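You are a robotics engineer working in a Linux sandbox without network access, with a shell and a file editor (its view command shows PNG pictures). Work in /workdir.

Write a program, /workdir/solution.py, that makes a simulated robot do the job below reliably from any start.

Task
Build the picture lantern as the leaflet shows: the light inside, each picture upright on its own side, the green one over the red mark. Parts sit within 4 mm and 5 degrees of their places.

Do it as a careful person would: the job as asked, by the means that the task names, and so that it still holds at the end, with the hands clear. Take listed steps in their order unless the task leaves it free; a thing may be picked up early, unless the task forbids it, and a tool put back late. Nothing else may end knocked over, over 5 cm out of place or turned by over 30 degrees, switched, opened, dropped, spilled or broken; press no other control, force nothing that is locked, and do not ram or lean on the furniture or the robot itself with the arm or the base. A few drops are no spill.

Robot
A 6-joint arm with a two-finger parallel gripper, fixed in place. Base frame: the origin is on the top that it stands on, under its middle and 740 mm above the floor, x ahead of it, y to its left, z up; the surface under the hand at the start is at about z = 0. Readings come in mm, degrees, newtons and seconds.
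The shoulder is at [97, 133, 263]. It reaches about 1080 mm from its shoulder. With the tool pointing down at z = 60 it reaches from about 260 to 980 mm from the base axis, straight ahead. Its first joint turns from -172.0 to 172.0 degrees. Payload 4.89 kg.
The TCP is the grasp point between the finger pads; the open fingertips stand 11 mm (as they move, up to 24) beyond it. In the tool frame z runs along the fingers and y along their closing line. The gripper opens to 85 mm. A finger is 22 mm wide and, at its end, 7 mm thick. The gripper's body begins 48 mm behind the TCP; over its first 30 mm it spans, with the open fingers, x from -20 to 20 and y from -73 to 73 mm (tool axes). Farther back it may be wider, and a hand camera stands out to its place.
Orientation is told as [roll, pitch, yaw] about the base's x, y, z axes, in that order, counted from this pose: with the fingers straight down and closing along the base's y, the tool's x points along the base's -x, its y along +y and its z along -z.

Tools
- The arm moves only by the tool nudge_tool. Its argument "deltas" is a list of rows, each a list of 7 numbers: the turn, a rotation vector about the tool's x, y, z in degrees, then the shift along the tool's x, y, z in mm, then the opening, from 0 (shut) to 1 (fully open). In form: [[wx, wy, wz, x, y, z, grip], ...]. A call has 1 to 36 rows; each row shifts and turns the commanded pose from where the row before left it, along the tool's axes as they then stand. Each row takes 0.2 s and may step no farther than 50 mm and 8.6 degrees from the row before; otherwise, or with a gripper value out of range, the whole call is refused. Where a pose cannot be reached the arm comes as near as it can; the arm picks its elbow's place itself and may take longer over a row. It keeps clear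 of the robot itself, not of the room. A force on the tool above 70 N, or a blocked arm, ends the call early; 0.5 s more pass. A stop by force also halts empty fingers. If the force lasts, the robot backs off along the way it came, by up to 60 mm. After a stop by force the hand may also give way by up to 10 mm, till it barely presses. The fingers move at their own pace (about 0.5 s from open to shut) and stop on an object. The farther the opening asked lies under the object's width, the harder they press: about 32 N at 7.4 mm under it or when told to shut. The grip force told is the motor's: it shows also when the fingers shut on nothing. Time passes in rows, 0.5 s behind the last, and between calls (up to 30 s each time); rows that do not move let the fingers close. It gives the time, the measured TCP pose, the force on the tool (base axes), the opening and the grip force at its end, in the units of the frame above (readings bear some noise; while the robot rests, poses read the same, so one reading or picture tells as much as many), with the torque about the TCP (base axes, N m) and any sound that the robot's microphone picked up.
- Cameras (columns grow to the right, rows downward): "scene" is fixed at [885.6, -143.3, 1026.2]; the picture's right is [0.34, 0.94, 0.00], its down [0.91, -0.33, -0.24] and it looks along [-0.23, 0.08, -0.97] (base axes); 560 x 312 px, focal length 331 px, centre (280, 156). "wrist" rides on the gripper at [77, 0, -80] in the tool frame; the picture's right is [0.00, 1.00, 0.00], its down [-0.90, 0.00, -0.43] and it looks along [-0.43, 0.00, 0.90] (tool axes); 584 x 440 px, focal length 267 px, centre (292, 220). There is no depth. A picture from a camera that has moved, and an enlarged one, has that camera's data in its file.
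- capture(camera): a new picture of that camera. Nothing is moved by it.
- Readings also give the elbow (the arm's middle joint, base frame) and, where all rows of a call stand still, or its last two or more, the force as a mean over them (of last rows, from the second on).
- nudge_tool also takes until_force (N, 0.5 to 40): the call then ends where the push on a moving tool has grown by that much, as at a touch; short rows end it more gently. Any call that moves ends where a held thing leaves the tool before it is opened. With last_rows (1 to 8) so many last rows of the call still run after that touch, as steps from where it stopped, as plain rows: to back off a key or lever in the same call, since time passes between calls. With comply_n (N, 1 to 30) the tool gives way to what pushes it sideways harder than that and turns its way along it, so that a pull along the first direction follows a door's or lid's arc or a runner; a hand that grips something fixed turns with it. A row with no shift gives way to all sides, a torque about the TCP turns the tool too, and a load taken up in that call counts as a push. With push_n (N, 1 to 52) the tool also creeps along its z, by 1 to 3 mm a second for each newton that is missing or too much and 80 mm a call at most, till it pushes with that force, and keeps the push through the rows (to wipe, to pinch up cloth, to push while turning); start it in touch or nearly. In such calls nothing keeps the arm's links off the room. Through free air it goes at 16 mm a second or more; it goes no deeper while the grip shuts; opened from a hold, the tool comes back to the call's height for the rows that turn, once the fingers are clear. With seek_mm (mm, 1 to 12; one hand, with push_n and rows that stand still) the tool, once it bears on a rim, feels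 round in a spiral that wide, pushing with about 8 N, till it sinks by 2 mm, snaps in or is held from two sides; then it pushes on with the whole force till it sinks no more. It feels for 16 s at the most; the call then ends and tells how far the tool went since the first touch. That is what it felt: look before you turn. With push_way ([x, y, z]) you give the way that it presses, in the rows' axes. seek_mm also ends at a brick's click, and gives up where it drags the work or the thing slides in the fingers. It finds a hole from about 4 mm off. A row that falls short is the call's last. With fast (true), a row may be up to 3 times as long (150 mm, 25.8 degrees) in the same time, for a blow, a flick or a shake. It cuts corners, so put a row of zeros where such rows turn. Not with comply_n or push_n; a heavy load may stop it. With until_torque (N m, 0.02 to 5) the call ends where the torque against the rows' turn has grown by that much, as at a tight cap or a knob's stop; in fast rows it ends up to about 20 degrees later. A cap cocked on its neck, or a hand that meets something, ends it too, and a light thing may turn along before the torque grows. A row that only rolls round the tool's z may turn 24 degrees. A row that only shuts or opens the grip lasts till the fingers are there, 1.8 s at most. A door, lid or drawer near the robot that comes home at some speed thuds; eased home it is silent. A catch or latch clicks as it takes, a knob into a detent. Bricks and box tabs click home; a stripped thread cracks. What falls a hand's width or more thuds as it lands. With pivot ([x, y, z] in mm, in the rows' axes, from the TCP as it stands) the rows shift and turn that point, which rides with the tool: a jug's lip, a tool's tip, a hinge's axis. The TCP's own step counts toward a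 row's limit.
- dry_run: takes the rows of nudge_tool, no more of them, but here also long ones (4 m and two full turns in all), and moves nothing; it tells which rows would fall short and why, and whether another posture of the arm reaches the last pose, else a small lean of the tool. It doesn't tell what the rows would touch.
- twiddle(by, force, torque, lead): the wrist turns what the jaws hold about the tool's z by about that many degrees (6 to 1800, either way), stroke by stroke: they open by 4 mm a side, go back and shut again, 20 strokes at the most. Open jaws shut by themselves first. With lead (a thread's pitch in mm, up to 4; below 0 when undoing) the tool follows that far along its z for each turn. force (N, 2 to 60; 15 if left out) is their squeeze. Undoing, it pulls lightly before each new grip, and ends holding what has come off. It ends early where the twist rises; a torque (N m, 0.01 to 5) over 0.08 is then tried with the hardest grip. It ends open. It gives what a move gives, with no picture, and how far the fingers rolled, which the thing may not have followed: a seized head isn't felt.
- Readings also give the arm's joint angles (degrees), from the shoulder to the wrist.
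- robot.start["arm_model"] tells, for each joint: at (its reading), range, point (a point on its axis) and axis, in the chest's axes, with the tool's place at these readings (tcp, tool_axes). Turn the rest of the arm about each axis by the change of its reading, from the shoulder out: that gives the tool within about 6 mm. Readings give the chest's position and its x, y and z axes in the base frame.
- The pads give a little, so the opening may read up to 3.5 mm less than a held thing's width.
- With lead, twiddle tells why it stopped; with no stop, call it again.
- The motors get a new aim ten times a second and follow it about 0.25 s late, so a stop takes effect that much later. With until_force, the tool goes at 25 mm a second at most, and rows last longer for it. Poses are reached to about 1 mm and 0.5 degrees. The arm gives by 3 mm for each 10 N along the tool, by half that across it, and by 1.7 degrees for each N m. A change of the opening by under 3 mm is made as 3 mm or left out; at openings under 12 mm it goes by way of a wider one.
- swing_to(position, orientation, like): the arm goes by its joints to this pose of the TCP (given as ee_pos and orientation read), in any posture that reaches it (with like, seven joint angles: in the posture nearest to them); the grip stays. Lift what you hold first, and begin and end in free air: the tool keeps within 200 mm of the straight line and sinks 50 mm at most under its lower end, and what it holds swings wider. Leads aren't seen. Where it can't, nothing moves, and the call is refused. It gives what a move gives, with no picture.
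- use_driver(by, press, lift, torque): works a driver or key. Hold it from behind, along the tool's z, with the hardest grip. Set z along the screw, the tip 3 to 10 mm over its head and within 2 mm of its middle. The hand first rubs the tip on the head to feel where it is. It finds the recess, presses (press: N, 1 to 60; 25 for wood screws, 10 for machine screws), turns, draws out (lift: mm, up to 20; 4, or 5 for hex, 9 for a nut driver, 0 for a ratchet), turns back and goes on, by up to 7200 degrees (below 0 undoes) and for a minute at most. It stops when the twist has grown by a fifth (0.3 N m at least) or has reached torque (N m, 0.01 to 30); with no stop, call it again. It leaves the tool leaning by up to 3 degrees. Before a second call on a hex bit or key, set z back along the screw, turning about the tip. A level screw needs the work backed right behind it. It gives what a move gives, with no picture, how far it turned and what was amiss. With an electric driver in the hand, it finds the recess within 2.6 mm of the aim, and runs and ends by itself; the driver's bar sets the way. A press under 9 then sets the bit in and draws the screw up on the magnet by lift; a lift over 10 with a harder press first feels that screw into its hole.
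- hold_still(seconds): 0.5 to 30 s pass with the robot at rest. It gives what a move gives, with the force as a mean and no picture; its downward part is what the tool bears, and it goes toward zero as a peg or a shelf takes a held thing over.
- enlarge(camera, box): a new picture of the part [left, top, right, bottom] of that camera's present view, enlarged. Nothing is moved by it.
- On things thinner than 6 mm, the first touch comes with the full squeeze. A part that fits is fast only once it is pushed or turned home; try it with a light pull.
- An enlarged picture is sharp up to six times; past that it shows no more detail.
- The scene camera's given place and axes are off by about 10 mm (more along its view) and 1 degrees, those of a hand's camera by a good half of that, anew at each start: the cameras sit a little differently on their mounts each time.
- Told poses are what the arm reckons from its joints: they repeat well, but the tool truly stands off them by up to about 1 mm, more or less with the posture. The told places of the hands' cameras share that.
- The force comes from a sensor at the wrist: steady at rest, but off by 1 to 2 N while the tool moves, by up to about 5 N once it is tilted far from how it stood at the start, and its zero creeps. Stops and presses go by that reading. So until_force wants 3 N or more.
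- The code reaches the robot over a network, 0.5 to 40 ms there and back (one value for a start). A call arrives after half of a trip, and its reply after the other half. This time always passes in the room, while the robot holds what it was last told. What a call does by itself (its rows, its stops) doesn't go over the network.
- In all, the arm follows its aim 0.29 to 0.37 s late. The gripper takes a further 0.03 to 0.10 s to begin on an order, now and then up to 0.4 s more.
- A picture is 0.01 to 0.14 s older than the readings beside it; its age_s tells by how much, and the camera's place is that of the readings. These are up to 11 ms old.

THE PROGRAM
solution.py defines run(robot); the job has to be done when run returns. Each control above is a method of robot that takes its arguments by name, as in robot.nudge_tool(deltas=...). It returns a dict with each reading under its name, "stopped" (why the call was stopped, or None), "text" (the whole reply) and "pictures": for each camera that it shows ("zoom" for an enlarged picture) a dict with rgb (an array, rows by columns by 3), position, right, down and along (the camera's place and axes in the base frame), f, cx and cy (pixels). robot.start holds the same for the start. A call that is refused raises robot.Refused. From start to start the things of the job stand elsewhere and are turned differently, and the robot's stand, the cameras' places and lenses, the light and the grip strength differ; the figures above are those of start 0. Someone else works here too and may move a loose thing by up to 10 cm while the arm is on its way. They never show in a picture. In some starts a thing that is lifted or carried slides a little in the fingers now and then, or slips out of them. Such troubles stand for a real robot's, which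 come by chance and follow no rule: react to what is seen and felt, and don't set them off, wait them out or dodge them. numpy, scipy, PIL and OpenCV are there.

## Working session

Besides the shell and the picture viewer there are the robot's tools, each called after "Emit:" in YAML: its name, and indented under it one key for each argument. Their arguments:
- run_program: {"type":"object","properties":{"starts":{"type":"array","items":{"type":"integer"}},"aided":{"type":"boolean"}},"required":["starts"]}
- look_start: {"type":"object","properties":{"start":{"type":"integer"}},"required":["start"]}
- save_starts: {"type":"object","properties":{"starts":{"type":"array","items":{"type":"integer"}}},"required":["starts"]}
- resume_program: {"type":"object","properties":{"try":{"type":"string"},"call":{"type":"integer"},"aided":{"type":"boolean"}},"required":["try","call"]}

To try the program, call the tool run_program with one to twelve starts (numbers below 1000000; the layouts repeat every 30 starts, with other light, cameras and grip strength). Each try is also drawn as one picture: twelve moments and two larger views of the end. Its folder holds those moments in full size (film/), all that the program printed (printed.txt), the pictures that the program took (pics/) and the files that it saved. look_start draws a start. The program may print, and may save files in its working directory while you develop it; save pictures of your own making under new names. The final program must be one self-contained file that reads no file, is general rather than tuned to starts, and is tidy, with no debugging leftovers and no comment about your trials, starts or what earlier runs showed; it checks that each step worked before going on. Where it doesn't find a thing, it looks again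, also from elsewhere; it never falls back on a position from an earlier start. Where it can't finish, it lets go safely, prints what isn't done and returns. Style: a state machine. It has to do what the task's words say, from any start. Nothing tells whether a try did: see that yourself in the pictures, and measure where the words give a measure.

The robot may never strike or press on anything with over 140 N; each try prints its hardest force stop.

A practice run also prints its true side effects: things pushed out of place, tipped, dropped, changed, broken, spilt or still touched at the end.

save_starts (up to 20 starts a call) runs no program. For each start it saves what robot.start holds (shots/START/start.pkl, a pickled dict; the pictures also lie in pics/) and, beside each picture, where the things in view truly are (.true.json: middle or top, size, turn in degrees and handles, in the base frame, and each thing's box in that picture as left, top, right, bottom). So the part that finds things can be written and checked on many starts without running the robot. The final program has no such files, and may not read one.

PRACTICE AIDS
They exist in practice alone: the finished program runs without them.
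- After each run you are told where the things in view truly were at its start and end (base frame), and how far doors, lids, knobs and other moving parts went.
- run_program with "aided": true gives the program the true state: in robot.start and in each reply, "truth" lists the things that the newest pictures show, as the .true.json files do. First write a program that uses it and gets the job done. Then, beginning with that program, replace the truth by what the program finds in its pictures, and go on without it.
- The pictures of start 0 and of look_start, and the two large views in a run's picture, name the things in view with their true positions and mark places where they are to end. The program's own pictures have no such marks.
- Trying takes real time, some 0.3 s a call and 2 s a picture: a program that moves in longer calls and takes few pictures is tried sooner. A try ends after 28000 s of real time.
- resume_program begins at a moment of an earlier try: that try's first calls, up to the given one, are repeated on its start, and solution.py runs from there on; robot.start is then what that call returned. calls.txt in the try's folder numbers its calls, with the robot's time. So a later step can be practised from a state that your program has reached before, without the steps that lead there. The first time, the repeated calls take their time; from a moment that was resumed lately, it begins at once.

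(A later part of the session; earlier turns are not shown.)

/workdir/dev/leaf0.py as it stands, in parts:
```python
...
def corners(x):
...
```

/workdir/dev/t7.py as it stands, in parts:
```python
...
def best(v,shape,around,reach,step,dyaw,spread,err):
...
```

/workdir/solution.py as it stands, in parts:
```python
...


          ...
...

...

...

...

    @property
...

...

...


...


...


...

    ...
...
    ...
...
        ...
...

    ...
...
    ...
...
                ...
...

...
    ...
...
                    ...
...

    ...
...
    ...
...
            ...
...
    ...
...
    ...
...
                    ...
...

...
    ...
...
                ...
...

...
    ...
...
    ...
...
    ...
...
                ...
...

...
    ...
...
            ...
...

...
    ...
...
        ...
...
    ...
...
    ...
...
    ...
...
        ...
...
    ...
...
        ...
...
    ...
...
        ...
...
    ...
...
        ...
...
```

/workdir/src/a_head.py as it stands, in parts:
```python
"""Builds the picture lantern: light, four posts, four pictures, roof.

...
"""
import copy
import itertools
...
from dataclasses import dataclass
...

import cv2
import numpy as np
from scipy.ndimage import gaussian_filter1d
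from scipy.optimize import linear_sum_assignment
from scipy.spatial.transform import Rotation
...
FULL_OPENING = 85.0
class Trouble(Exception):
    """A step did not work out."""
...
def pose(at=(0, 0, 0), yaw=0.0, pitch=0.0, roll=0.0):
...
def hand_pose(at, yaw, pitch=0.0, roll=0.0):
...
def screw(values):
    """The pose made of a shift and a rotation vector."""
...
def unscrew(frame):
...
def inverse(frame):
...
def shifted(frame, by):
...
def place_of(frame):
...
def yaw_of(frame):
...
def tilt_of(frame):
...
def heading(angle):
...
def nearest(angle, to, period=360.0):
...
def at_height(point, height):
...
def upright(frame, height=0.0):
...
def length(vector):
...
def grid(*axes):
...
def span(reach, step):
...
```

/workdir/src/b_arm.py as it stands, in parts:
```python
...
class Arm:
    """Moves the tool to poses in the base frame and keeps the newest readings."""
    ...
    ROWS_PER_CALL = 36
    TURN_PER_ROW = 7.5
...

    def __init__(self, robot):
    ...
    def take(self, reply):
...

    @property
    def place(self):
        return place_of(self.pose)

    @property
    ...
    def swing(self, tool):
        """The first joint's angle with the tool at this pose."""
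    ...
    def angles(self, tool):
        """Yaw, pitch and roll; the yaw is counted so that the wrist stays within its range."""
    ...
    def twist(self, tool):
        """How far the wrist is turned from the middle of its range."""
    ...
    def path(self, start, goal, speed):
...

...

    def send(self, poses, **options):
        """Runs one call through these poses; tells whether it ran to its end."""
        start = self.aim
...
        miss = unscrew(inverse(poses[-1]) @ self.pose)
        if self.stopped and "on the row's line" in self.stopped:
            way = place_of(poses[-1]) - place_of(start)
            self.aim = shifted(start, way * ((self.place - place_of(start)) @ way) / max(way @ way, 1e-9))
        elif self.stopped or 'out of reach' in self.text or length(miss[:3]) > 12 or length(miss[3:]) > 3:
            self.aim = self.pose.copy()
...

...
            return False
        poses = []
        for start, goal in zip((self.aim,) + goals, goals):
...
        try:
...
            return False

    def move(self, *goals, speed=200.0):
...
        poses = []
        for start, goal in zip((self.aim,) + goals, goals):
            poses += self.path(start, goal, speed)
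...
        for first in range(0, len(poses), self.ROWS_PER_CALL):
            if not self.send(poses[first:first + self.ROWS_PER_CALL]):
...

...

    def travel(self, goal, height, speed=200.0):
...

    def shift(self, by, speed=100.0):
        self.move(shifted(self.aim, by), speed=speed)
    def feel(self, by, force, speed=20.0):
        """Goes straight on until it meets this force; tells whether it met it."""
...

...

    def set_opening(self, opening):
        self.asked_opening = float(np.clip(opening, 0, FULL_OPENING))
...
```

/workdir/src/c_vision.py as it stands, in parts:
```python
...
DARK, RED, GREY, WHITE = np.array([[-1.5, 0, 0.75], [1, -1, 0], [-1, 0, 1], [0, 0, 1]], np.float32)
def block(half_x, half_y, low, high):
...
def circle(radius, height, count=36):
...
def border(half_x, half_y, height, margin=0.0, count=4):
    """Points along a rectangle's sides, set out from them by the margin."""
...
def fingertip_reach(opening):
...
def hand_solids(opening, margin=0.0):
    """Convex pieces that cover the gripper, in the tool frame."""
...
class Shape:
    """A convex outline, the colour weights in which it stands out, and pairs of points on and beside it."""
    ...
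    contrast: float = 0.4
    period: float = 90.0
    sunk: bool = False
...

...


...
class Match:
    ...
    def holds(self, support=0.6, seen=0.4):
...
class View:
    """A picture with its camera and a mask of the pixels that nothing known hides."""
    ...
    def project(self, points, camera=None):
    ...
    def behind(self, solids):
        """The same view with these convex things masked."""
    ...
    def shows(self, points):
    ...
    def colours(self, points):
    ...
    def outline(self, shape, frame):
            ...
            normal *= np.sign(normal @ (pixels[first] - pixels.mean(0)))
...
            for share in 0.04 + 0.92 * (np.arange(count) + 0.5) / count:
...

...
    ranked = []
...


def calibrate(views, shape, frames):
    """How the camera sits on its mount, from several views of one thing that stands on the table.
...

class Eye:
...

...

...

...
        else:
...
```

View /workdir/dev/m.png

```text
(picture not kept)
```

```bash
cd /workdir && python3 - <<'E'
s=open('src/a_head.py').read()
s=s.replace("""import copy
import itertools
from dataclasses import dataclass, field
""","""import copy
import itertools
from collections import Counter
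from dataclasses import dataclass
from enum import Enum, auto
""").replace("gaussian_filter1d, map_coordinates","gaussian_filter1d").replace("least_squares, linear_sum_assignment","linear_sum_assignment")
open('src/a_head.py','w').write(s)

s=open('src/b_arm.py').read()
s=s.replace('''    def move(self, *goals, speed=200.0):
        """Goes through free air by way of these poses."""
        poses = []
        for start, goal in zip((self.aim,) + goals, goals):
            poses += self.path(start, goal, speed)
''','''    def reaches(self, *goals):
        """Whether the arm can go by way of these poses."""
        if max(map(self.twist, goals)) > self.MOST_TWIST:
            return False
        poses = []
        for start, goal in zip((self.aim,) + goals, goals):
            poses += self.path(start, goal, 500)[::-6][::-1]
        try:
            return 'every row is in reach' in self.robot.dry_run(deltas=self.rows(poses))['text']
        except self.robot.Refused:
            return False

    def move(self, *goals, speed=200.0):
        """Goes through free air by way of these poses, and comes to rest."""
        poses = []
        for start, goal in zip((self.aim,) + goals, goals):
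            poses += self.path(start, goal, speed)
        poses.append(goals[-1])
''')
s=s.replace('''    def send(self, poses, **options):
        """Runs one call through these poses; tells whether it ran to its end."""
        rows = []
        for before, after in zip([self.aim] + poses, poses):
            step = unscrew(inverse(before) @ after)
            rows.append([float(v) for v in (*step[3:], *step[:3], self.asked_opening / FULL_OPENING)])
        start = self.aim
        self.take(self.robot.nudge_tool(deltas=rows, **options))
''','''    def rows(self, poses):
        steps = [unscrew(inverse(before) @ after) for before, after in zip([self.aim] + poses, poses)]
        return [[float(v) for v in (*step[3:], *step[:3], self.asked_opening / FULL_OPENING)] for step in steps]

    def send(self, poses, **options):
        """Runs one call through these poses; tells whether it ran to its end."""
        start = self.aim
        self.take(self.robot.nudge_tool(deltas=self.rows(poses), **options))
''')
s=s.replace("    TURN_PER_ROW = 7.5\n","    TURN_PER_ROW = 7.5\n    MOST_TWIST = 165.0\n")
s=s.replace('''    @property
    def yaw(self):
        return self.angles(self.aim)[0]
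''','''    @property
    def frame(self):
        return self.pose
''')
s=s.replace('''    def set_opening(self''','''    def descend(self, goal, point, height, force, speed=20.0):
        """Feels its way to this height over the goal, steering a point of the tool onto the goal's plumb line."""
        return self.feel(carry(goal, point) + Z * height - carry(self.pose, point), force, speed)

    def set_opening(self''')
open('src/b_arm.py','w').write(s)

s=open('src/c_vision.py').read()
s=s.replace('''    period: float = 90.0
    sunk: bool = False
''','''    period: float = 90.0
    sunk: bool = False
    bulk: np.ndarray = None

    def __post_init__(self):
        if self.bulk is None:
            self.bulk = self.corners
''')
s=s.replace("count = int(np.clip(length(side) / 4, 1, 24))","count = int(np.clip(length(side) / 4, 1 if len(ring) > 8 else 6, 24))")
s=s.replace('''def calibrate(''','''def spot(view, shape, around, reach, step, spread, yaws=None, count=3):
    """The matches of a shape within reach of a point, the best first."""
    if yaws is None:
        yaws = np.arange(0, shape.period, np.degrees(1.5 * step / np.abs(shape.corners[:, :2]).max()))
    ranked = []
    for score, guess in view.search(shape, around, reach, step, yaws, count):
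        if score > 0.5:
            match = fit(view, shape, guess, spread, 1.5 * step)
            score = view.scores(shape, match.frame, np.zeros((1, 3)))[0]
            if score > 0.5 and match.holds(0.7):
                ranked.append((-score - match.support, len(ranked), match))
    return [match for *_, match in sorted(ranked)]


def calibrate(''')
s+='''

class Eye:
    """The wrist camera."""

    def __init__(self, robot, arm):
        self.robot, self.arm = robot, arm
        self.whole = View(robot.start['pictures']['wrist'])
        self.seat = inverse(arm.pose) @ self.whole.told
        self.mount = np.eye(4)
        self.doubt = 14.0

    def viewpoint(self, target, yaw, distance, pitch=0.0, slant=15.0):
        """The tool pose from which the camera sees the target this far off, clear of the fingers."""
        tool = hand_pose((0, 0, 0), yaw, pitch)
        sight = distance * np.array([-np.sin(np.radians(slant)), 0, np.cos(np.radians(slant))])
        return shifted(tool, target - carry(tool, place_of(self.seat) + sight))

    def look(self, points=None, room=20.0):
        """A new view with the hand masked; it is enlarged on the points, with room around them, if any are given."""
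        if points is None:
            picture = self.robot.capture(camera='wrist')['pictures']['wrist']
        else:
            points = np.reshape(points, (-1, 1, 3)) + room * np.vstack([np.eye(3), -np.eye(3)])
            pixels = self.whole.project(points.reshape(-1, 3), self.arm.pose @ self.seat @ self.mount)
            full = np.array(self.whole.rgb.shape[1::-1])
            low, high = np.clip(pixels.min(0), 0, full), np.clip(pixels.max(0), 0, full)
            size = full * np.clip(np.max((high - low) / full), 0.25, 1)
            corner = np.clip((low + high - size) / 2, 0, full - size)
            box = [int(v) for v in (*corner, *(corner + size))]
            picture = self.robot.enlarge(camera='wrist', box=box)['pictures']['zoom']
        hand = hand_solids(self.arm.opening, self.doubt)
        return View(picture, self.mount).behind(carry(self.arm.pose, solid) for solid in hand)
'''
open('src/c_vision.py','w').write(s)
E
cat > src/d_things.py <<'E'


# ------------------------------------------------------------------ things
# Each thing's frame lies under its middle, at its foot.

def rounded_square(half, radius, heights):
    corner = [(half - radius) * (X + Y) + radius * heading(angle) for angle in (0, 45, 90)]
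    return np.vstack([carry(pose(Z * height, yaw), corner) for height in heights for yaw in (0, 90, 180, 270)])


BOARD = pose((0, -20.5, 136), roll=59.3)
BOARD_CORNERS = carry(BOARD, grid((-210, 210), (-150, 150), (0,)))
LEAFLET = Shape(BOARD_CORNERS, WHITE, carry(BOARD, border(210, 150, 0, -14, 10)),
                carry(BOARD, border(210, 150, 0, 18, 10)), contrast=0.3, period=360,
                bulk=np.vstack([BOARD_CORNERS, grid((-210, 210), (97,), (0,))]))
BASE = Shape(rounded_square(63, 4, (0, 26)), DARK, border(63, 63, 26, -8), border(63, 63, 14, 13),
             contrast=0.8, sunk=True, bulk=block(63, 63, 0, 26))
TRAY = Shape(block(130, 100, 0, 9.5), GREY, border(130, 100, 6, -10, 6), border(130, 100, 4, 12, 6),
             contrast=0.3, period=180, sunk=True)
LIGHT = Shape(np.vstack([circle(24.9, 2.6), circle(24.9, 16.7), circle(21.3, 22)]), WHITE, circle(15, 22, 12),
              circle(36, 10, 12), contrast=0.3, period=15, bulk=np.vstack([circle(27, 0, 8), circle(25, 24, 8)]))
ROOF = Shape(block(66, 66, 8, 11.5), RED, border(66, 66, 16, -10), border(66, 66, 10, 10), contrast=0.7,
             bulk=np.vstack([block(66, 66, 0, 12), grid((-12, 12), (-12, 12), (60,))]))
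POST = Shape(block(10, 10, 0, 120), DARK)
PANEL = Shape(block(39, 1.5, 0, 90), WHITE, period=180)

TRAY_FLOOR = 4.0
POST_HOLDERS = [pose((x, y, TRAY_FLOOR)) for x in (-95, -37) for y in (-45, 45)]
PANEL_SLOTS = [pose((66, y, TRAY_FLOOR)) for y in (-69, -23, 23, 69)]
RED_MARK = grid((-10, 0, 10), (-59,), (26,))


@dataclass(frozen=True)
class Handling:
    """How a kind of part is taken and seated."""
    width: float  # between the fingers
    opening: float  # to take it and to let it go
    grip: float  # the TCP's height over its foot
    entry: float  # how far it goes into its seat
    play: float  # how far short of its seat it may be let go


HANDLING = {
    'light': Handling(width=50, opening=72, grip=30, entry=7, play=3),
    'post': Handling(width=20, opening=40, grip=106, entry=20, play=8),
    'picture': Handling(width=3, opening=16, grip=81, entry=100, play=10),
    'roof': Handling(width=24, opening=52, grip=60, entry=8, play=3.5),
}

# The leaflet's steps: name, kind, shape and seat on the base, whose red mark is towards -y.
STEPS = [('light', 'light', LIGHT, pose((0, 0, 26)))]
STEPS += [('post %d' % number, 'post', POST, pose((x, y, 6)))
          for number, (x, y) in enumerate(grid((-45, 45), (45, -45)), 1)]
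STEPS += [('%s picture' % colour, 'picture', PANEL, pose(Z * 26, side) @ pose((0, -45, 0)))
          for colour, side in (('blue', 180), ('orange', -90), ('yellow', 90), ('green', 0))]
STEPS += [('roof', 'roof', ROOF, pose((0, 0, 118)))]

HUES = {'blue picture': (-1, 0, 1), 'orange picture': (2, -1, -1), 'yellow picture': (1, 1, -2),
        'green picture': (-1, 2, -1)}


class Thing:
    """Something with a shape; its pose, once known, is kept relative to what bears it."""

    def __init__(self, name, shape):
        self.name, self.shape = name, shape
        self.local = self.bearer = None

    @property
    def frame(self):
        return self.local if self.bearer is None else self.bearer.frame @ self.local

    @property
    def solid(self):
        return carry(self.frame, self.shape.bulk)

    def put(self, frame, bearer=None):
        self.bearer = bearer
        self.local = frame if bearer is None else inverse(bearer.frame) @ frame


class Part(Thing):
    def __init__(self, name, kind, shape, seat):
        super().__init__(name, shape)
        self.kind, self.handling, self.seat = kind, HANDLING[kind], seat


def cloud(solids):
    """Points that fill the edges and diagonals of convex solids."""
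    shares = np.linspace(0, 1, 15)[:, None]
    lines = [first + shares * (second - first) for solid in solids for first, second in itertools.combinations(solid, 2)]
    return np.vstack(lines)


def hand_gap(tool, opening, points):
    """The least distance of these points from the hand and its camera."""
    local = carry(inverse(tool), points)
    local[:, 1] = np.abs(local[:, 1])
    half, tip = opening / 2, fingertip_reach(opening)
    boxes = [((-11, half, -200), (11, half + 8, tip)), ((-14, half, -200), (14, half + 20, tip - 18)),
             ((-20, 0, -200), (20, half + 32, tip - 42)), ((-40, -73, -200), (40, 73, -48)),
             ((0, -30, -200), (100, 30, -60))]
    return min(np.maximum(np.subtract(low, local), local - high).max(1).min() for low, high in boxes)
E
cat > src/f_task.py <<'E'


# ----------------------------------------------------------- state machine

class State(Enum):
    FIND_LEAFLET = auto()
    MOVE_LEAFLET = auto()
    FIND_BASE = auto()
    CALIBRATE = auto()
    SURVEY = auto()
    CHOOSE = auto()
    SEARCH = auto()
    APPROACH = auto()
    GRASP = auto()
    CARRY = auto()
    SEAT = auto()
    CHECK = auto()
    RECOVER = auto()
    RETURN_LEAFLET = auto()
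    GIVE_UP = auto()
    DONE = auto()


OVER_LEAFLET = 430.0
OVER_PARTS = 175.0
SHOULDER_SWEEP = 250.0
ON_TABLE = (20, 20, 0, 0, 0, 10)


class Builder:
    """Each state is a method that does its step, checks it and names the next state."""

    def __init__(self, robot):
        self.robot = robot
        self.arm = Arm(robot)
        self.eye = Eye(robot, self.arm)
        self.leaflet, self.base, self.tray = Thing('leaflet', LEAFLET), Thing('base', BASE), Thing('tray', TRAY)
        self.parts = [Part(*step) for step in STEPS]
        self.part = None
        self.goal = None
        self.leaflet_shift = np.zeros(3)
        self.troubles = Counter()
        self.failed = None

    def run(self):
        state = State.FIND_LEAFLET
        while state is not State.DONE:
            try:
                state = getattr(self, state.name.lower())()
            except (Trouble, self.robot.Refused) as trouble:
                state = self.after_trouble(state, trouble)
        self.report()

    def after_trouble(self, state, trouble):
        print('%s%s: %s' % (state.name, ' (%s)' % self.part.name if self.part else '', trouble))
        self.troubles[state, self.part] += 1
        if self.troubles[state, self.part] >= 4:
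            return State.DONE if state in (State.GIVE_UP, State.RETURN_LEAFLET) else State.GIVE_UP
        return State.RECOVER if self.part and state is not State.GIVE_UP else state

    def report(self):
        missing = [part.name for part in self.parts if part.bearer is not self.base]
        if length(self.leaflet_shift) > 25:
            missing.append('leaflet back in its place')
        print('Not done: %s.' % ', '.join(missing) if missing else 'The lantern is built.')

    # ---- what is known

    def others(self, *but):
        things = [self.leaflet, self.base] + self.parts
        return [thing for thing in things if thing.local is not None and thing not in but]

    def clear_height(self, tool=None, held=None):
        """The TCP's height at which the hand, with what it holds, passes over all but the leaflet."""
        top = max([thing.solid[:, 2].max() for thing in self.others(self.leaflet, held)] + [126])
        hang = 25.0
        if held is not None:
            hang = max(hang, tool[2, 3] - carry(tool @ held.local, held.shape.bulk)[:, 2].min())
        return top + 24 + hang

    def first_in_reach(self, options, route=lambda option: [option]):
        for option in options:
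            if self.arm.reaches(*route(option)):
                return option
        raise Trouble('the arm does not reach there')

    def lookouts(self):
        """Goes to one high viewpoint after another in front of the leaflet, and gives the view from each."""
        desk = shifted(self.leaflet.frame, -self.leaflet_shift)
        for along, ahead, turn in ((0, 300, -90), (60, 380, 90), (-200, 330, -90), (250, 280, -90)):
            target = carry(desk, (along, -ahead, 0))
            for distance in (620, 520):
                tool = self.eye.viewpoint(target, yaw_of(desk) + turn, distance, pitch=-4 if turn < 0 else 15)
                if self.arm.reaches(*self.arm.route(tool, OVER_LEAFLET)):
                    self.arm.travel(tool, OVER_LEAFLET)
                    yield target, self.eye.look().behind([self.leaflet.solid])
                    break

    # ---- the leaflet, which may stand where the shoulder has to swing

    def find_leaflet(self):
        self.arm.move(shifted(self.arm.aim, Z * max(0, OVER_LEAFLET - self.arm.place[2])))
        for view in self.first_views():
            for match in spot(view, LEAFLET, 500 * X, 600, 20, (30, 30, 20, 2, 2, 10))[:1]:
                if self.face_leaflet(upright(match.frame)):
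                    return State.MOVE_LEAFLET
        raise Trouble('the leaflet was not found')

    def first_views(self):
        yield View(self.robot.capture(camera='scene')['pictures']['scene'])
        for turn in (120, 40, -40, -120):
            self.arm.move(hand_pose(self.arm.place, self.arm.swing(self.arm.aim) + turn))
            yield self.eye.look()

    def face_leaflet(self, frame):
        """Looks at the leaflet from its front and notes its pose; tells whether it was there."""
        self.arm.travel(hand_pose(carry(frame, (90, -90, OVER_LEAFLET)), yaw_of(frame) + 90, 5), OVER_LEAFLET)
        spread = (20, 20, self.eye.doubt, 1, 1, 10)
        for match in spot(self.eye.look(), LEAFLET, place_of(frame), 140, 10, spread, yaw_of(frame) + span(30, 4)):
            self.leaflet.put(upright(match.frame))
            return True
        return False

    def slide_leaflet(self, by):
        """Takes the leaflet by its top edge and draws it over the table."""
        arm = self.arm
        board = self.leaflet.frame @ BOARD
        up = board[:3, 1]
        grip = hand_pose(carry(board, (100, 156, -1.5)), yaw_of(self.leaflet.frame), roll=-30)
        arm.asked_opening = 60
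        arm.move(shifted(grip, Z * 110), shifted(grip, up * 50))
        start = arm.place
        try:
            if arm.feel(-50 * up, 8, speed=25):
                raise Trouble('the fingers struck the leaflet')
            arm.set_opening(0)
            if not 1 < arm.opening < 8:
                raise Trouble('the leaflet is not between the fingers')
            arm.move(shifted(arm.aim, Z), shifted(arm.aim, Z + by), shifted(arm.aim, by), speed=60)
        finally:
            moved = at_height(arm.place - start + 50 * up, 0) * (arm.asked_opening == 0)
            self.leaflet_shift += moved
            self.leaflet.put(shifted(self.leaflet.frame, moved))
            arm.set_opening(60)
            arm.move(shifted(arm.aim, up * 60), shifted(arm.aim, up * 60 + Z * 110))
            arm.asked_opening = FULL_OPENING

    def move_leaflet(self):
        frame = self.leaflet.frame
        upper_part = carry(frame @ BOARD, grid(np.linspace(-210, 210, 15), (70, 110, 150), (0,)))
        away = heading(yaw_of(frame) + 15)
        for distance in range(0, 200, 10):
            if np.linalg.norm((upper_part + distance * away - self.arm.column)[:, :2], axis=1).min() > SHOULDER_SWEEP:
                break
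        if distance <= (20 if self.leaflet_shift.any() else 0):
            return State.FIND_BASE
        self.slide_leaflet((distance + 10) * away)
        if not self.face_leaflet(self.leaflet.frame):
            return State.FIND_LEAFLET
        return State.MOVE_LEAFLET

    def return_leaflet(self):
        self.part = None
        if length(self.leaflet_shift) > 10:
            if not self.face_leaflet(self.leaflet.frame):
                raise Trouble('the leaflet was not found')
            self.slide_leaflet(-self.leaflet_shift)
            return State.RETURN_LEAFLET
        return State.DONE

    # ---- finding things

    def marked_side(self, view, frame):
        """The base's pose, turned so that the red mark is on its own side, or None if no mark shows."""
        turned = [frame @ pose(yaw=yaw) for yaw in (0, 90, 180, 270)]
        redness = [np.mean(view.colours(carry(each, RED_MARK)) @ RED) for each in turned]
        return turned[int(np.argmax(redness))] if max(redness) > np.median(redness) + 0.4 else None

    def find_base(self):
        for target, view in self.lookouts():
            for match in spot(view, BASE, target, 500, 10, ON_TABLE):
                frame = self.marked_side(view, match.frame)
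                if frame is not None:
                    self.base.put(frame)
                    return State.CALIBRATE
        raise Trouble('the base was not found')

    def calibrate(self):
        """Finds how the wrist camera truly sits, from views of the base."""
        views, frames = [], []
        first = nearest(yaw_of(self.base.frame), self.arm.swing(hand_pose(place_of(self.base.frame), 0)) - 90, 90)
        for turn, aside, height in ((90, 90, 280), (0, 0, 180), (90, -55, 180), (180, 0, 180)):
            over = pose(place_of(self.base.frame), first + turn)
            self.arm.travel(hand_pose(carry(over, (35, aside, height)), first + turn), OVER_PARTS)
            views.append(self.eye.look(self.base.solid, 25))
            matches = spot(views[-1], BASE, place_of(over), 40, 5, (20, 20, 10, 1, 1, 10),
                           yaw_of(self.base.frame) + span(8, 4), count=2)
            if not matches:
                return State.FIND_BASE
            frames.append(matches[0].frame)
        mount, match = calibrate(views, BASE, frames)
        frame = self.marked_side(views[1], match.frame)
        if frame is None or not match.holds():
            return State.FIND_BASE
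        self.eye.mount, self.eye.doubt = mount, 1.0
        self.base.put(frame)
        return State.SURVEY

    def survey(self):
        light, roof = self.parts[0], self.parts[-1]
        for target, view in self.lookouts():
            if self.tray.local is None:
                self.find_tray(view, target)
            for part in (roof, light):
                if part.local is None:
                    self.find_loose(part, view, target, 700)
            if all(part.local is not None for part in self.parts):
                return State.CHOOSE
        raise Trouble('not all parts were found')

    def find_tray(self, view, around):
        """Finds the tray that bears the posts, and tells the pictures on it apart by their colours."""
        shafts = np.vstack([carry(holder, grid((0,), (0,), (60, 85, 110))) for holder in POST_HOLDERS])
        for match, turn in itertools.product(spot(view, TRAY, around, 600, 10, ON_TABLE, count=4), (0, 180)):
            frame = match.frame @ pose(yaw=turn)
            grey = np.median(view.colours(carry(frame, TRAY.inner)), 0)
            if np.mean((view.colours(carry(frame, shafts)) - grey).max(1) < -0.4) > 0.7:
                break
        else:
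            return
        view = self.eye.look(carry(frame, block(130, 100, 0, 100)), 10)
        frame = fit(view, TRAY, frame, ON_TABLE, 5).frame
        grey = np.median(view.colours(carry(frame, TRAY.inner)), 0)
        face = grid(span(24, 6), (0,), np.arange(40, 80, 5))
        tints = np.array([np.mean(view.colours(carry(frame @ slot, face)) - grey, 0) for slot in PANEL_SLOTS])
        tints -= tints.mean(1, keepdims=True)
        pictures = [part for part in self.parts if part.kind == 'picture']
        hues = np.array([HUES[part.name] for part in pictures], float)
        likeness = hues @ tints.T / np.outer(np.linalg.norm(hues, axis=1), np.linalg.norm(tints, axis=1) + 0.05)
        slots = linear_sum_assignment(likeness, maximize=True)[1]
        if likeness[range(4), slots].min() > 0.4:
            self.tray.put(frame)
            posts = [part for part in self.parts if part.kind == 'post']
            for part, place in zip(posts + pictures, POST_HOLDERS + [PANEL_SLOTS[slot] for slot in slots]):
                part.put(frame @ place, self.tray)

    def find_loose(self, part, view, around, reach):
        """Finds the light or the roof, on the table or on a tray; tells whether it did."""
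        view = view.behind(thing.solid for thing in self.others(part))
        light = part.kind == 'light'
        spread = (20, 20, 2, 0, 0, 0 if light else 10)
        for match in spot(view, part.shape, at_height(around, 2), reach, 6 if light else 10, spread, count=10):
            if match.holds(0.8, 0.6):
                part.put(match.frame)
                return True
        return False

    def track(self, thing, view):
        """Notes where the base or the tray now stands; tells whether it was found."""
        def refit(frame, error):
            before = thing.frame
            thing.put(frame)
            match = fit(view.behind(other.solid for other in self.others(thing, self.base)), thing.shape, frame,
                        (5, 5, 0, 0, 0, 2), error)
            thing.put(match.frame if match.holds(0.7, 0.25) else before)
            return match.holds(0.7, 0.25)

        if refit(thing.frame, 4):
            return True
        view = self.eye.look()
        yaws = yaw_of(thing.frame) + span(40, 4)
        return any(refit(frame, 10) for _, frame in view.search(thing.shape, place_of(thing.frame), 130, 6, yaws))

    # ---- one part after another

    def choose(self):
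        self.part = next((part for part in self.parts if part.bearer is not self.base), None)
        if self.part is None:
            return State.RETURN_LEAFLET
        return State.SEARCH if self.part.local is None else State.APPROACH

    def search(self):
        part = self.part
        part.put(None)
        for target, view in self.lookouts():
            if part.kind in ('light', 'roof') and self.find_loose(part, view, target, 700):
                return State.APPROACH
        raise Trouble('it was not found')

    def plan_grasp(self):
        """The grasp, in the part's frame, that keeps best clear of other things and is within reach."""
        part, arm = self.part, self.arm
        points = cloud(thing.solid for thing in self.others(part))
        options = []
        for yaw in np.arange(0, 360, part.shape.period):
            for pitch in (0, 10, -10, 20, -20) if part.kind == 'picture' else (0,):
                grasp = hand_pose(Z * part.handling.grip, yaw, pitch)
                tool = part.frame @ grasp
                cost = arm.twist(tool) / 60 + abs(pitch) / 3 + max(0, 15 - hand_gap(tool, part.handling.opening, points))
                options.append((cost, len(options), grasp))

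        def route(grasp):
            tool = part.frame @ grasp
            over = shifted(tool, Z * (self.clear_height() - tool[2, 3]))
            return arm.route(over, over[2, 3]) + [tool, shifted(tool, Z * (self.clear_height() - 25))]

        return self.first_in_reach([grasp for *_, grasp in sorted(options)], route)

    def approach(self):
        """Brings the open hand right over the part, looking again after each move."""
        part, arm = self.part, self.arm
        grasp = self.plan_grasp()
        arm.asked_opening = part.handling.opening
        tool = part.frame @ grasp
        arm.travel(shifted(tool, Z * (max(OVER_PARTS, tool[2, 3] + 55) - tool[2, 3])), self.clear_height())
        for _ in range(3):
            if not self.sight():
                return State.SEARCH
            self.goal = part.frame @ grasp
            way = place_of(self.goal) - arm.place
            if length(way[:2]) > 6 or length(unscrew(inverse(arm.pose) @ self.goal)[3:]) > 5:
                return State.APPROACH
            if -way[2] < 100:
                return State.GRASP
            if arm.descend(self.goal, np.zeros(3), 60, 8, speed=50):
                raise Trouble('the hand met something on its way down')
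        raise Trouble('the hand did not get over it')

    def sight(self):
        """Measures the part from above; tells whether it was found."""
        part = self.part
        if part.bearer is self.tray:
            view = self.eye.look(np.vstack([part.solid, self.tray.solid]), 5)
            if not self.track(self.tray, view):
                return False
        else:
            view = self.eye.look(part.solid, 25)
        spread = (2, 2, 0.3, 0.5, 0.5, 1) if part.bearer is self.tray else (5, 5, 3, 0, 0, 3 * (part.kind == 'roof'))
        match = fit(view.behind(thing.solid for thing in self.others(part, self.base)), part.shape, part.frame, spread,
                    2 if part.bearer is self.tray else 7)
        if match.holds(0.5 if part.bearer is self.tray else 0.7, 0.2):
            part.put(match.frame, part.bearer)
            return True
        return part.kind in ('light', 'roof') and self.find_loose(part, self.eye.look(), place_of(part.frame), 150)

    def grasp(self):
        part, arm = self.part, self.arm
        arm.move(shifted(self.goal, Z * (arm.place[2] - self.goal[2, 3])), speed=50)
        if arm.descend(self.goal, np.zeros(3), 12, 6, speed=25) or arm.descend(self.goal, np.zeros(3), 0, 6):
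            raise Trouble('the fingers met something')
        arm.set_opening(0)
        if not self.holding():
            raise Trouble('it is not between the fingers')
        part.put(part.frame, arm)
        part.local = self.centred(part.local)
        arm.shift(Z * 25, speed=40)
        return State.CARRY

    def centred(self, local):
        """A part's pose in the hand once the fingers have centred it and, if it has flat sides, squared it."""
        grip = Z * self.part.handling.grip
        if self.part.kind in ('post', 'picture'):
            face = local[:3, np.abs(local[1, :3]).argmax()]
            local = screw(np.r_[0, 0, 0, np.degrees(np.cross(face * np.sign(face[1]), Y))]) @ local
        return shifted(local, -Y * carry(local, grip)[1])

    def holding(self):
        width = self.part.handling.width
        return self.arm.asked_opening == 0 and max(1, width - 4) < self.arm.opening < width + 4

    def plan_seat(self):
        """The part's seat on the base, in the turn that suits the wrist and the camera best."""
        part, arm = self.part, self.arm
        options = []
        for yaw in np.arange(0, 360, part.shape.period):
            seat = part.seat @ pose(yaw=yaw)
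            tool = self.base.frame @ seat @ inverse(part.local)
            cost = arm.twist(tool) / 60
            if part.kind == 'post':
                cost += 5 * (tool[:3, 0] @ (place_of(tool) - place_of(self.base.frame)) > 0)
            if part.kind == 'picture':
                cost += 5 * (yaw != 0)
            options.append((cost, len(options), seat))

        def route(seat):
            tool = self.base.frame @ seat @ inverse(part.local)
            return arm.route(tool, self.clear_height(tool, part))

        return self.first_in_reach([seat for *_, seat in sorted(options)], route)

    def carry(self):
        """Takes the part to the base, and measures both."""
        part, arm = self.part, self.arm
        seat = self.plan_seat()
        tool = self.base.frame @ seat @ inverse(part.local)
        height = self.clear_height(tool, part)
        aside = {'light': -45, 'roof': -140}.get(part.kind, 0) * tool[:3, 0]
        arm.travel(shifted(tool, aside + Z * (height - tool[2, 3])), height, speed=150)
        before = self.base.frame
        if not self.track(self.base, self.eye.look(self.base.solid, 15)):
            raise Trouble('the base is not in sight')
        if length(place_of(self.base.frame) - place_of(before)) > 10:
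            return State.CARRY
        self.measure_held()
        self.goal = self.base.frame @ seat @ inverse(part.local)
        return State.SEAT

    def measure_held(self):
        part, arm = self.part, self.arm
        if not self.holding():
            raise Trouble('it has left the fingers')
        view = self.eye.look(part.solid, 6)
        match = fit(view, part.shape, part.frame, (2, 0.5, 1, 0.3, 1, 0.5), 3, pivot=arm.pose)
        if match.holds(0.6, 0.2):
            part.put(match.frame, arm)

    def seat(self):
        part, arm, goal = self.part, self.arm, self.goal
        foot, entry = place_of(part.local), part.handling.entry
        arm.move(shifted(goal, Z * (arm.place[2] - goal[2, 3])), speed=100)
        for height, force, speed in ((entry + 16, 6, 50), (entry + 6, 6, 20), (entry - 4, 6, 10)):
            if arm.descend(goal, foot, height, force, speed):
                break
        else:
            arm.feel(-Z * (entry - 1), 9, speed=15)
        short = (carry(arm.pose, foot) - carry(goal, foot))[2]
        if not self.holding() or not -2.5 < short < part.handling.play:
            raise Trouble('it stopped %.0f mm over its seat' % short)
        part.put(part.frame)
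        self.let_go()
        return State.CHECK

    def let_go(self):
        self.arm.set_opening(self.part.handling.opening - 4)
        self.arm.shift(Z * 35, speed=50)
        self.arm.shift(Z * max(0, self.clear_height() - self.arm.place[2]), speed=150)

    def check(self):
        """Looks whether the part sits in its place."""
        part = self.part
        view = self.eye.look(np.vstack([part.solid, self.base.solid]), 10)
        turn = nearest(yaw_of(inverse(self.base.frame @ part.seat) @ part.frame), 0, 360)
        seat = self.base.frame @ part.seat @ pose(yaw=turn - nearest(turn, 0, part.shape.period))
        match = fit(view, part.shape, seat, (2, 2, 2, 1, 1, 1), 3)
        middle = part.shape.bulk.mean(0)
        off = length(carry(match.frame, middle) - carry(seat, middle))
        if not match.holds(0.4, 0.2) or off > 3.5 or length(unscrew(inverse(seat) @ match.frame)[3:]) > 4:
            raise Trouble('it does not sit in its place')
        part.put(seat, self.base)
        return State.CHOOSE

    def recover(self):
        part, arm = self.part, self.arm
        if part.bearer is arm and self.holding():
            arm.shift(Z * max(0, self.clear_height(arm.pose, part) - arm.place[2]), speed=50)
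            return State.CARRY
        dropped = part.bearer is arm
        if dropped:
            part.put(None)
        self.let_go()
        return State.CHOOSE

    def give_up(self):
        self.arm.set_opening(FULL_OPENING)
        self.arm.shift(Z * max(0, 250 - self.arm.place[2]))
        return State.RETURN_LEAFLET


def run(robot):
    Builder(robot).run()
E
python3 - <<'E'
s=open('/workdir/src/b_arm.py').read()
a=s.index('    def travel('); b=s.index('    def shift(')
s=s[:a]+'''    def route(self, goal, height):
        """The way up to a clear height, across, and down to the goal."""
        if length((place_of(goal) - self.place)[:2]) < 25 and length(self.angles(goal) - self.angles(self.aim)) < 15:
            return [goal]
        return [shifted(end, Z * (height - end[2, 3])) for end in (self.aim, goal) if end[2, 3] < height - 1] + [goal]

    def travel(self, goal, height, speed=200.0):
        self.move(*self.route(goal, height), speed=speed)

'''+s[b:]
open('/workdir/src/b_arm.py','w').write(s)
E
cat > dev/hooks.py <<'E'


# ================= development hooks (not part of the final file) =================
import pickle, time as _time
_LOG=dict(views=[],fits=[],calls=[]); _NOW=dict(state='',part='',b=None,truth=None); _OUT=open('trace.txt','w')
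np.set_printoptions(precision=1,suppress=True,linewidth=200)
def _say(*a): print(*a,file=_OUT,flush=True)
_View_init=View.__init__
def _vi(self,picture,mount=np.eye(4)):
    _View_init(self,picture,mount); self.id=len(_LOG['views']); b=_NOW['b']
    _LOG['views'].append(dict(pic=picture,mount=mount,state=_NOW['state'],part=_NOW['part'],truth=_NOW['truth'],
        tool=b.arm.pose if b else None,opening=b.arm.opening if b else None,doubt=b.eye.doubt if b else None,
        world={t.name:(t.frame,getattr(t.bearer,'name','hand' if t.bearer else None)) for t in ([b.leaflet,b.base,b.tray]+b.parts if b else []) if t.local is not None}))
View.__init__=_vi
_fit=fit
def fit(view,shape,guess,spread,error,*a,**k):
    m=_fit(view,shape,guess,spread,error,*a,**k)
    name=next((n for n,v in globals().items() if v is shape),'?')
    _LOG['fits'].append(dict(view=view.id,shape=name,guess=guess,spread=spread,error=error,frame=m.frame,seen=m.seen,support=m.support))
    piv=k.get('pivot',guess)
    _say('    fit v%d %s seen %.2f sup %.2f d'%(view.id,name,m.seen,m.support),unscrew(inverse(piv)@m.frame@inverse(guess)@piv),'at',place_of(m.frame),'yaw %.1f tilt %.1f'%(yaw_of(m.frame),tilt_of(m.frame)))
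    return m
class _Spy:
    def __init__(s,r): s.r=r; s.start=r.start; s.Refused=r.Refused; s.n=0
    def __getattr__(s,name):
        f=getattr(s.r,name)
        def g(**k):
            r=f(**k); s.n+=1
            if 'truth' in r and name in('capture','enlarge'): _NOW['truth']=r['truth']
            if name=='nudge_tool':
                extra=[l for l in r['text'].split('\n') if any(w in l for w in ('heard','leant','reach','left the','slid','slip'))]
                _say('  #%d'%s.n,len(k['deltas']),'rows',k.get('until_force',''),np.array(r['ee_pos']),np.array(r['orientation']),'F',np.array(r['force']),'op',r['opening'],'t %.0f'%r['clock'],(r['stopped'] or '')[:150],' | '.join(extra)[:200])
            if name=='dry_run' and 'every row' not in r['text']: _say('  dry:',r['text'][:200].replace('\n',' '))
            return r
        return g
def _wrap(st):
    f=getattr(Builder,st.name.lower())
    def g(self):
        _NOW['state']=st.name; _NOW['part']=self.part.name if self.part else ''
        _say(st.name,_NOW['part'],'call',self.robot.n)
        try:
            r=f(self)
        except Exception as e:
            _say('  !!',repr(e)); raise
        if st.name=='CALIBRATE': _say('  mount',unscrew(self.eye.mount))
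        if st.name=='CARRY' and self.part.bearer is self.arm: _say('  in hand',place_of(self.part.local),'tilt %.1f'%(180-tilt_of(self.part.local)))
        return r
    setattr(Builder,st.name.lower(),g)
for _st in State:
    if hasattr(Builder,_st.name.lower()): _wrap(_st)
def run(robot):
    t=_time.time()
    b=Builder(_Spy(robot)); _NOW['b']=b
    try: b.run()
    finally:
        for v in _LOG['views']:
            v['pic']=dict(v['pic']); v['pic']['rgb']=cv2.imencode('.png',v['pic']['rgb'])[1]
        pickle.dump(_LOG,open('log.pkl','wb'))
        print('calls',b.robot.n,'pictures',len(_LOG['views']),'real s',round(_time.time()-t))
E
cat > dev/build.sh <<'E'
#!/bin/sh
cd /workdir
if [ "$1" = final ]; then cat src/*.py > solution.py; else cat src/*.py dev/hooks.py $1 > solution.py; fi
python3 -m py_compile solution.py && wc -l solution.py
E
chmod +x dev/build.sh; dev/build.sh; df -h /workdir | tail -1
```

```text
1182 solution.py
/dev/vda        252G  2.0G   80G   3% /
```

Emit:
run_program:
  starts: [12]
  aided: true

```text
start 12: the program ran to its end; ended at 310 s after 207 calls; force stops 0; side effects: none; picture: runs/012_start12/film.png
truly, at the start (base frame, mm): lantern base middle [549.0, 47.0, 17.0], turned 72.0 degrees; puck light middle [737.0, -21.0, 13.0], turned 93.0 degrees; lantern roof middle [363.0, -211.0, 34.0], turned 54.0 degrees; grooved post middle [661.0, 210.0, 64.0], turned 43.0 degrees; picture panel middle [794.0, 303.0, 49.0], turned 43.0 degrees; grooved post middle [703.0, 249.0, 64.0], turned 43.0 degrees; picture panel middle [857.0, 235.0, 49.0], turned 43.0 degrees; grooved post middle [722.0, 144.0, 64.0], turned 43.0 degrees; picture panel middle [763.0, 336.0, 49.0], turned 43.0 degrees; grooved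 post middle [765.0, 183.0, 64.0], turned 43.0 degrees; picture panel middle [824.0, 270.0, 49.0], turned 43.0 degrees; leaflet middle [329.0, 195.0, 133.0], turned 51.0 degrees; lantern panel tray middle [761.0, 241.0, 11.0], turned 43.0 degrees
truly, at the end (base frame, mm): lantern base middle [549.0, 47.0, 17.0], turned 72.0 degrees; puck light middle [549.0, 48.0, 39.0], turned 89.0 degrees; lantern roof middle [363.0, -211.0, 34.0], turned 54.0 degrees; grooved post middle [661.0, 210.0, 64.0], turned 43.0 degrees; picture panel middle [794.0, 303.0, 49.0], turned 43.0 degrees; grooved post middle [703.0, 249.0, 64.0], turned 43.0 degrees; picture panel middle [857.0, 235.0, 49.0], turned 43.0 degrees; grooved post middle [722.0, 144.0, 64.0], turned 43.0 degrees; picture panel middle [763.0, 336.0, 49.0], turned 43.0 degrees; grooved post middle [765.0, 183.0, 64.0], turned 43.0 degrees; picture panel middle [824.0, 270.0, 49.0], turned 43.0 degrees; leaflet middle [325.0, 197.0, 133.0], turned 50.0 degrees; label printer middle [110.0, 636.0, 195.0], turned -135.0 degrees
GRASP (light): it is not between the fingers
SEARCH (post 1): it was not found
SEARCH (post 1): it was not found
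SEARCH (post 1): it was not found
SEARCH (post 1): it was not found
Not done: post 1, post 2, post 3, post 4, blue picture, orange picture, yellow picture, green picture, roof.
calls 207 pictures 66 real s 263
```

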